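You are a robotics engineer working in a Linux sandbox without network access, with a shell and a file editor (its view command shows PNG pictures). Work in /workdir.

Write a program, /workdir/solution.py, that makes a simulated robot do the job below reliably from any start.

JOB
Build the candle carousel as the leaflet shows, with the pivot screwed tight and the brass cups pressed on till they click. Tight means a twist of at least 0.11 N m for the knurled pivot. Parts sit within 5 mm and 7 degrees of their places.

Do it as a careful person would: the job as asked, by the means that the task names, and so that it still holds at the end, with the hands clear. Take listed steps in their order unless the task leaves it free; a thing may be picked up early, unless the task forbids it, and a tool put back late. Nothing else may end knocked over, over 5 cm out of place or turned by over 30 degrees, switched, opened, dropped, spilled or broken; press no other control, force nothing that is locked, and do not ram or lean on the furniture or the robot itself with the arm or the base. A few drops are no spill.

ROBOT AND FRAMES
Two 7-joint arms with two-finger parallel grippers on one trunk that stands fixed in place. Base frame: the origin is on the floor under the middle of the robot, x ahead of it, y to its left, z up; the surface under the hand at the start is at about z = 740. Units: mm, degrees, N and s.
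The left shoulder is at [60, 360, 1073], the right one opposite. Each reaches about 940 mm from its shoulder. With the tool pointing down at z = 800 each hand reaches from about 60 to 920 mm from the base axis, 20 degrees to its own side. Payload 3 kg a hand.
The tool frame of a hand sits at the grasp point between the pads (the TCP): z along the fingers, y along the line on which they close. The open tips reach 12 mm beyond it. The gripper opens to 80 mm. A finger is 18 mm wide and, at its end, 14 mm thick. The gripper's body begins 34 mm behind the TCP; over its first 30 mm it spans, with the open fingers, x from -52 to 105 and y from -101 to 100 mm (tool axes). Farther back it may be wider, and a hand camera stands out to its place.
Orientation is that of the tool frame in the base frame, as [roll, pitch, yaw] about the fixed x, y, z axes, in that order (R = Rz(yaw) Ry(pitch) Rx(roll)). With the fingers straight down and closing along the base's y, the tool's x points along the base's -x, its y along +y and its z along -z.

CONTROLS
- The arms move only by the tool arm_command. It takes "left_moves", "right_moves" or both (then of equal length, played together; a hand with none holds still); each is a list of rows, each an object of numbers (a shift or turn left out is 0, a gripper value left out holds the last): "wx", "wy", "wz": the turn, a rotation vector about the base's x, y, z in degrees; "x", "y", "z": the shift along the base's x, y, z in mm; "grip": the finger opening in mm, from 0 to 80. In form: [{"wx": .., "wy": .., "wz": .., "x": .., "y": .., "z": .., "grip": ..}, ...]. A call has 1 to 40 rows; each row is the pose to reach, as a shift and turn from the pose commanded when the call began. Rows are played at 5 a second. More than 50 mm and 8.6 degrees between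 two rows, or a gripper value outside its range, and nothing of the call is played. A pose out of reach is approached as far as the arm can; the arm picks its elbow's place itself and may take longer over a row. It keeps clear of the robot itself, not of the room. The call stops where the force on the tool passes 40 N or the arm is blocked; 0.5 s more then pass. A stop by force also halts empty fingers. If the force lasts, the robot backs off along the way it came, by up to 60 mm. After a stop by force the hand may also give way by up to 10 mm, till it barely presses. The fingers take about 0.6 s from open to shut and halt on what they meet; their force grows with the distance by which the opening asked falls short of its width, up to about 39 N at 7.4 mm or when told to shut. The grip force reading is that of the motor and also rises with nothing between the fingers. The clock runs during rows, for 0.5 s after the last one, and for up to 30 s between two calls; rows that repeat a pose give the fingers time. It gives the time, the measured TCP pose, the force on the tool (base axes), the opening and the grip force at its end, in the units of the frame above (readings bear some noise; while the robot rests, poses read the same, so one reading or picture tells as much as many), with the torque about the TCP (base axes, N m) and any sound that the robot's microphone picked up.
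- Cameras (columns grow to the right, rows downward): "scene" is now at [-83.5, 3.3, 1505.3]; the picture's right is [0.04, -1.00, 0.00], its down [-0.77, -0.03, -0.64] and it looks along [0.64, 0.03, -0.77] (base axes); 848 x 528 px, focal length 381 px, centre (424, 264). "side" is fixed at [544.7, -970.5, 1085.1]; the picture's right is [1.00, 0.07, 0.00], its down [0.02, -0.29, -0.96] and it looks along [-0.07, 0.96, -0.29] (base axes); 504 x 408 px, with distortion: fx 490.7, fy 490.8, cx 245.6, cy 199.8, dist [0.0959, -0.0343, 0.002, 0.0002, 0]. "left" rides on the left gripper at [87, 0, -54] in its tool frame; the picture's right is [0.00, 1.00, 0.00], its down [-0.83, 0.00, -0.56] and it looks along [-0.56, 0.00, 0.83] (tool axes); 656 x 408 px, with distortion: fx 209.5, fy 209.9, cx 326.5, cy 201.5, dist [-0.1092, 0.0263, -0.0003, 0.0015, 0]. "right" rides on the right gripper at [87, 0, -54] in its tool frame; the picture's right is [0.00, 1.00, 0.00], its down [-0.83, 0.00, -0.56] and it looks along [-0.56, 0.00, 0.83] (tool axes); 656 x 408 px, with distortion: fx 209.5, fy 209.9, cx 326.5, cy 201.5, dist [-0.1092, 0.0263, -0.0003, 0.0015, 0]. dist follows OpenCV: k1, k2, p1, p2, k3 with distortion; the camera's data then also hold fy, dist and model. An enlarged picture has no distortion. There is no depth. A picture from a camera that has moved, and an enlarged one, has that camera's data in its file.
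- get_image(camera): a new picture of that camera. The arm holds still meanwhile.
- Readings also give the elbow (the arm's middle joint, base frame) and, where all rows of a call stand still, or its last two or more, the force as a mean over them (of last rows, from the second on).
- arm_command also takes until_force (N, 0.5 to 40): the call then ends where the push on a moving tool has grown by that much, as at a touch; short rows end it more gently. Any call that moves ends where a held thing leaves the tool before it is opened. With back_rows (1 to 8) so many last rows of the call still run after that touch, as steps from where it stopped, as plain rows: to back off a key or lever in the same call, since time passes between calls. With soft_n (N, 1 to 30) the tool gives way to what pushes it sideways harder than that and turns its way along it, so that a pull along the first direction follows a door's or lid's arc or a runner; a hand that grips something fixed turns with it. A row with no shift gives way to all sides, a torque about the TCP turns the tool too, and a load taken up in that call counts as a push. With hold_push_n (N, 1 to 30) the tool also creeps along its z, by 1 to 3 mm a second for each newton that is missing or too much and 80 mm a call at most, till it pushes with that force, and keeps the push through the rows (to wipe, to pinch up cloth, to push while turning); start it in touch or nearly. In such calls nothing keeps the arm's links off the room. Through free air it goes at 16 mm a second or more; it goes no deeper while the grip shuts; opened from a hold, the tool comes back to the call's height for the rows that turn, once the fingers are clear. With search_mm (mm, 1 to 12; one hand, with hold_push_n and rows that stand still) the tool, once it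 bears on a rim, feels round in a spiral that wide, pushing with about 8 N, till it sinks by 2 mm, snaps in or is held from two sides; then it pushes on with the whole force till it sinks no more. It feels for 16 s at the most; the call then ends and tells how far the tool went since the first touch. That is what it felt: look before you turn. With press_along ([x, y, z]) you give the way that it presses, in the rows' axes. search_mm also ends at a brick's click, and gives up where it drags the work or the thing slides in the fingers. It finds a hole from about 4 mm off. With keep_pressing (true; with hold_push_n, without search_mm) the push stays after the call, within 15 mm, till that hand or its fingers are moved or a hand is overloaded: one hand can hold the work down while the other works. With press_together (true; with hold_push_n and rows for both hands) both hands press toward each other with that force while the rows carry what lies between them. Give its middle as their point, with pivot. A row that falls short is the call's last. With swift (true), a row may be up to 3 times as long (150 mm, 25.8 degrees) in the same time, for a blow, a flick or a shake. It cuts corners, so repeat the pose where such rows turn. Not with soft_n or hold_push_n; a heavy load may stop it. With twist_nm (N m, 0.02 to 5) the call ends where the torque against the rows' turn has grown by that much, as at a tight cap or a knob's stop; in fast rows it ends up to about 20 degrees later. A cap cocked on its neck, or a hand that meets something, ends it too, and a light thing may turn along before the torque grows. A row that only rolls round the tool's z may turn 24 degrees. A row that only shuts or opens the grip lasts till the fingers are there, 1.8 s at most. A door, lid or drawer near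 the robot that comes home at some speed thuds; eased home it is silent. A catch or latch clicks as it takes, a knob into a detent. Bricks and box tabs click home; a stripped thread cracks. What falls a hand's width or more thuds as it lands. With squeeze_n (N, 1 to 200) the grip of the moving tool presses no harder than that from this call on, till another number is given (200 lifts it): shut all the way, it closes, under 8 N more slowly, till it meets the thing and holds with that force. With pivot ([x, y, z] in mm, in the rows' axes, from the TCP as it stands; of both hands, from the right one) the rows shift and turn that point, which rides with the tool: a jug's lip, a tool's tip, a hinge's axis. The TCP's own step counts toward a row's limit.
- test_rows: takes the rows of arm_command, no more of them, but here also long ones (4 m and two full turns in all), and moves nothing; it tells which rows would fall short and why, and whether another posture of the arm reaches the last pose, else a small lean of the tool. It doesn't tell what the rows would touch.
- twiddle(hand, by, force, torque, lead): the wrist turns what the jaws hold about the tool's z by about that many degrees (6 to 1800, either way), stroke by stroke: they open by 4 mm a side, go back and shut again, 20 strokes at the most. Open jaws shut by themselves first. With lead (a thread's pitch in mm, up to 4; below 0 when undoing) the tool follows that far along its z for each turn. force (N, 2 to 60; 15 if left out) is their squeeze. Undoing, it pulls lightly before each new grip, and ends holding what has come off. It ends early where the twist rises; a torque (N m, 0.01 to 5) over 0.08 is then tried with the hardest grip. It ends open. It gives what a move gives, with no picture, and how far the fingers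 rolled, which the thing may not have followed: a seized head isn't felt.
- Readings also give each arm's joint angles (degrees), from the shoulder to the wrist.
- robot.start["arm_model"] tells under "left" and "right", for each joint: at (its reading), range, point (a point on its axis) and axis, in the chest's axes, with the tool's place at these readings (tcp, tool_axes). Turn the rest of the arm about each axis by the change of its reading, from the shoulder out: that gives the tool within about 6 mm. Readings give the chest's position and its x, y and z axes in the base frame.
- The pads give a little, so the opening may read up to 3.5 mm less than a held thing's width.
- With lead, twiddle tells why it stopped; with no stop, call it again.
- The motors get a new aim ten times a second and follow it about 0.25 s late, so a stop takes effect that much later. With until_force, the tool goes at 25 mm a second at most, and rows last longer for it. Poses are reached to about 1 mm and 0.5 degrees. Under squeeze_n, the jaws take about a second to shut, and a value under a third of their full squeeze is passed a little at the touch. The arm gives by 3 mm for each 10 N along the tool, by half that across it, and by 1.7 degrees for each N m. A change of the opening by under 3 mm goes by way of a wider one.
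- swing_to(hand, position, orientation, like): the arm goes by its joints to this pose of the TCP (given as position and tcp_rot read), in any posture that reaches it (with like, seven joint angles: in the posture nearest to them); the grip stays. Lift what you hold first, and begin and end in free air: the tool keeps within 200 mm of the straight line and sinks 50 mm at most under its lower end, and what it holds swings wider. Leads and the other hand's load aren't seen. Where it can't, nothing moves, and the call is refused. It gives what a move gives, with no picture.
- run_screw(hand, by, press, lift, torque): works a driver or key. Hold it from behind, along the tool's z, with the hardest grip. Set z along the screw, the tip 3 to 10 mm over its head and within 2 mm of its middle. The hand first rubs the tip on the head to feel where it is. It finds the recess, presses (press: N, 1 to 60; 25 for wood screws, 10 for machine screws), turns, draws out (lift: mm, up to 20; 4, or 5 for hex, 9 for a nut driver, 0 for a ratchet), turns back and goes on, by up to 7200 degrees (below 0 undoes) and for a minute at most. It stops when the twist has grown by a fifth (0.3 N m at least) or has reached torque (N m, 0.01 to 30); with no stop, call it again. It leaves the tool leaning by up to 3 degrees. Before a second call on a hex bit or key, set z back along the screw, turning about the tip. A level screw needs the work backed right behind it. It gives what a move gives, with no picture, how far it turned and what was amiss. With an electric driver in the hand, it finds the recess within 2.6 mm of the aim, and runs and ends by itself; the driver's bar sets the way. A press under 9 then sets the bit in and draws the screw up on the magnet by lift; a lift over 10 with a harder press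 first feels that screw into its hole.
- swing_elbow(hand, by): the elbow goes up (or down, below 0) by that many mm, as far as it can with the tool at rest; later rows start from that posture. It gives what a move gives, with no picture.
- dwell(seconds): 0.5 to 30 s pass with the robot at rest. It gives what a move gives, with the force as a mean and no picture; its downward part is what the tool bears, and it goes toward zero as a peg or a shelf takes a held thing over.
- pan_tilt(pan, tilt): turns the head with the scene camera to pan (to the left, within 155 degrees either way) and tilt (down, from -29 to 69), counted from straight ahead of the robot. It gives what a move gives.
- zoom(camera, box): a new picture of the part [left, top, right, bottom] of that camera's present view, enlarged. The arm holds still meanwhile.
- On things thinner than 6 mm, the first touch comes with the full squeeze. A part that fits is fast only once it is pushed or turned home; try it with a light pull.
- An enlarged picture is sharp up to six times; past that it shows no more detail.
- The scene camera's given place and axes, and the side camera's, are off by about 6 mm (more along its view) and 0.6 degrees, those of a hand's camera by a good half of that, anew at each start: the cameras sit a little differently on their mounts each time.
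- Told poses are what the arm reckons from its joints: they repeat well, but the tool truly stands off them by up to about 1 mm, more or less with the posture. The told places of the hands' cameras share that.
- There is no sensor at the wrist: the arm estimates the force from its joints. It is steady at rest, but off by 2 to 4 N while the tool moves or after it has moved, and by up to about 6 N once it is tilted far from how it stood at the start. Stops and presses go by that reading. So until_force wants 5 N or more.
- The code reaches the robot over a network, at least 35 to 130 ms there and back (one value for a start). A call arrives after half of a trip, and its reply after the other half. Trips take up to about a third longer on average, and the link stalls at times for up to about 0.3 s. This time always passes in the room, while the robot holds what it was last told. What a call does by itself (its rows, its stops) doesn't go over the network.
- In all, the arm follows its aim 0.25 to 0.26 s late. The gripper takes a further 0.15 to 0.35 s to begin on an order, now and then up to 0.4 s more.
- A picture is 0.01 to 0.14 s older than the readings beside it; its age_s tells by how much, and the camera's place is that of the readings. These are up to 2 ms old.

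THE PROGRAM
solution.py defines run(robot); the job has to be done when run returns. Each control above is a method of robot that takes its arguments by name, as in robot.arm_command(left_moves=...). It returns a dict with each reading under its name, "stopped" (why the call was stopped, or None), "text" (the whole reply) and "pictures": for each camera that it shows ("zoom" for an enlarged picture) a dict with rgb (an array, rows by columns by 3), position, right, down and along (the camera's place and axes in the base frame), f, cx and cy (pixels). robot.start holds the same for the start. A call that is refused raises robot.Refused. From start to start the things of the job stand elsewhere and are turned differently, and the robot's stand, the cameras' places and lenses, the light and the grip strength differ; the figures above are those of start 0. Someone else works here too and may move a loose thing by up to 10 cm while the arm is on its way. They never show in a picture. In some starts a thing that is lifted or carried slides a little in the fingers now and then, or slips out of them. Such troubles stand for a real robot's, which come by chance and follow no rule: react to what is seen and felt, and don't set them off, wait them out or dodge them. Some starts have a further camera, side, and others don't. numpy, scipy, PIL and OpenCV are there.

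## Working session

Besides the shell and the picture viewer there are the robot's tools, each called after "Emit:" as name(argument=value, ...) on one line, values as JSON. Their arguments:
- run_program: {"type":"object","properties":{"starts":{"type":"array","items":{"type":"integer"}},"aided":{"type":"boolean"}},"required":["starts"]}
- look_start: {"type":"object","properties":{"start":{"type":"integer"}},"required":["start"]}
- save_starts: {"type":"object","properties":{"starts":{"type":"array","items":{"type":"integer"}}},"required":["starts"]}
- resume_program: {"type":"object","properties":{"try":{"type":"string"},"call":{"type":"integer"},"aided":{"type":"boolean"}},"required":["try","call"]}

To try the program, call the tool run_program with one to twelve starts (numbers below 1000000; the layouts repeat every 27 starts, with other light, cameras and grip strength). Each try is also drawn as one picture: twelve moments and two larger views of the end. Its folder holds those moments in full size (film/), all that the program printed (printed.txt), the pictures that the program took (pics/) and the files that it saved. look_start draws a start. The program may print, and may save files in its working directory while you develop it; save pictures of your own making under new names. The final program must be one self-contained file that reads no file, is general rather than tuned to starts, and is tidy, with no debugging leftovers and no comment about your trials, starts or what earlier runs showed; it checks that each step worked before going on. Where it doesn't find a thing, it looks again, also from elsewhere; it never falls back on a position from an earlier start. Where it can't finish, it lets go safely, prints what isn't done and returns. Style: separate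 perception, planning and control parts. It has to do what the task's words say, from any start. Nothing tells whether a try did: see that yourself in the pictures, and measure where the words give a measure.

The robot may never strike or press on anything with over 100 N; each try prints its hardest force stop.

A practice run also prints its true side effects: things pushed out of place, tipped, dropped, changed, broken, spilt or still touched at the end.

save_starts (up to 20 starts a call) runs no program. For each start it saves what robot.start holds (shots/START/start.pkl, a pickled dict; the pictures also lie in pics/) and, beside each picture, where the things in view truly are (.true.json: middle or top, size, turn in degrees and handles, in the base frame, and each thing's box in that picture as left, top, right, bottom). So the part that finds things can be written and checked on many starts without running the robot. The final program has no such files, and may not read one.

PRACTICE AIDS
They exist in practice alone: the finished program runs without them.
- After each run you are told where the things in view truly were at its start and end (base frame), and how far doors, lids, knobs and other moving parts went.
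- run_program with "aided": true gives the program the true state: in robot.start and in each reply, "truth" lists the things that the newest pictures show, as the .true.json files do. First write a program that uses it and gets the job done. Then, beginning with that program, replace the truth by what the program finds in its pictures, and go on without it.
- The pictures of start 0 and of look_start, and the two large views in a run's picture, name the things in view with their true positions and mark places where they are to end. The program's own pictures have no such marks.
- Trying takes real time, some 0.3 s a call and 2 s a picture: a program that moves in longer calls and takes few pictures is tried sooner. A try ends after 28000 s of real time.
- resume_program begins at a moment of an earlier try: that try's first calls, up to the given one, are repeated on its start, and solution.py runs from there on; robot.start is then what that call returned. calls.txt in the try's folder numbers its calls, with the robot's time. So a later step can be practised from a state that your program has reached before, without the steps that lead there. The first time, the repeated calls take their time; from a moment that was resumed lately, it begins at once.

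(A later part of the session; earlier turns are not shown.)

View /workdir/v/a.png

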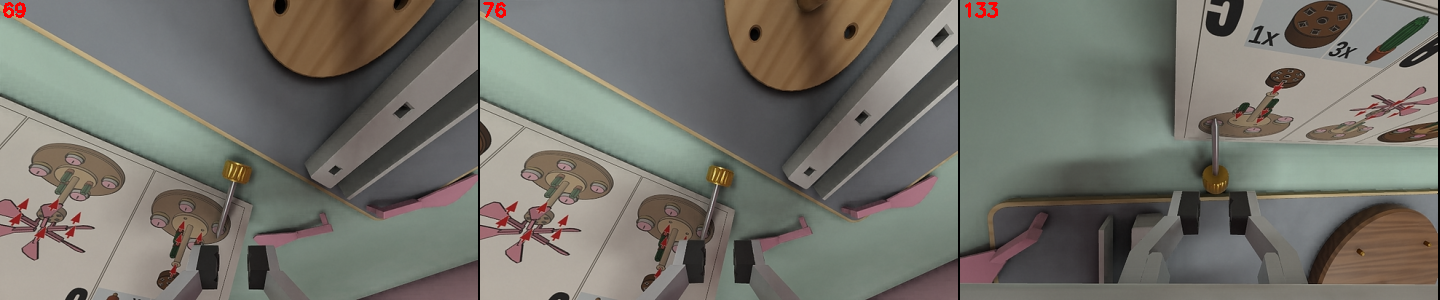

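```bash
cd /workdir && cmp solution.py dev/final_v2.py && echo identical && python3 -c "import ast;ast.parse(open('solution.py').read());print('parses')" && wc -l solution.py && grep -nE "open\(|imwrite|imread|pickle|truth|np\.load|\.save\(" solution.py; grep -nE "^(import|from) " solution.py
```

```text
identical
parses
2443 solution.py
11:import contextlib
12:import copy
13:import functools
14:import itertools
15:from dataclasses import dataclass
17:import cv2
18:import numpy as np
19:from scipy.spatial import ConvexHull
20:from scipy.spatial.transform import Rotation
```

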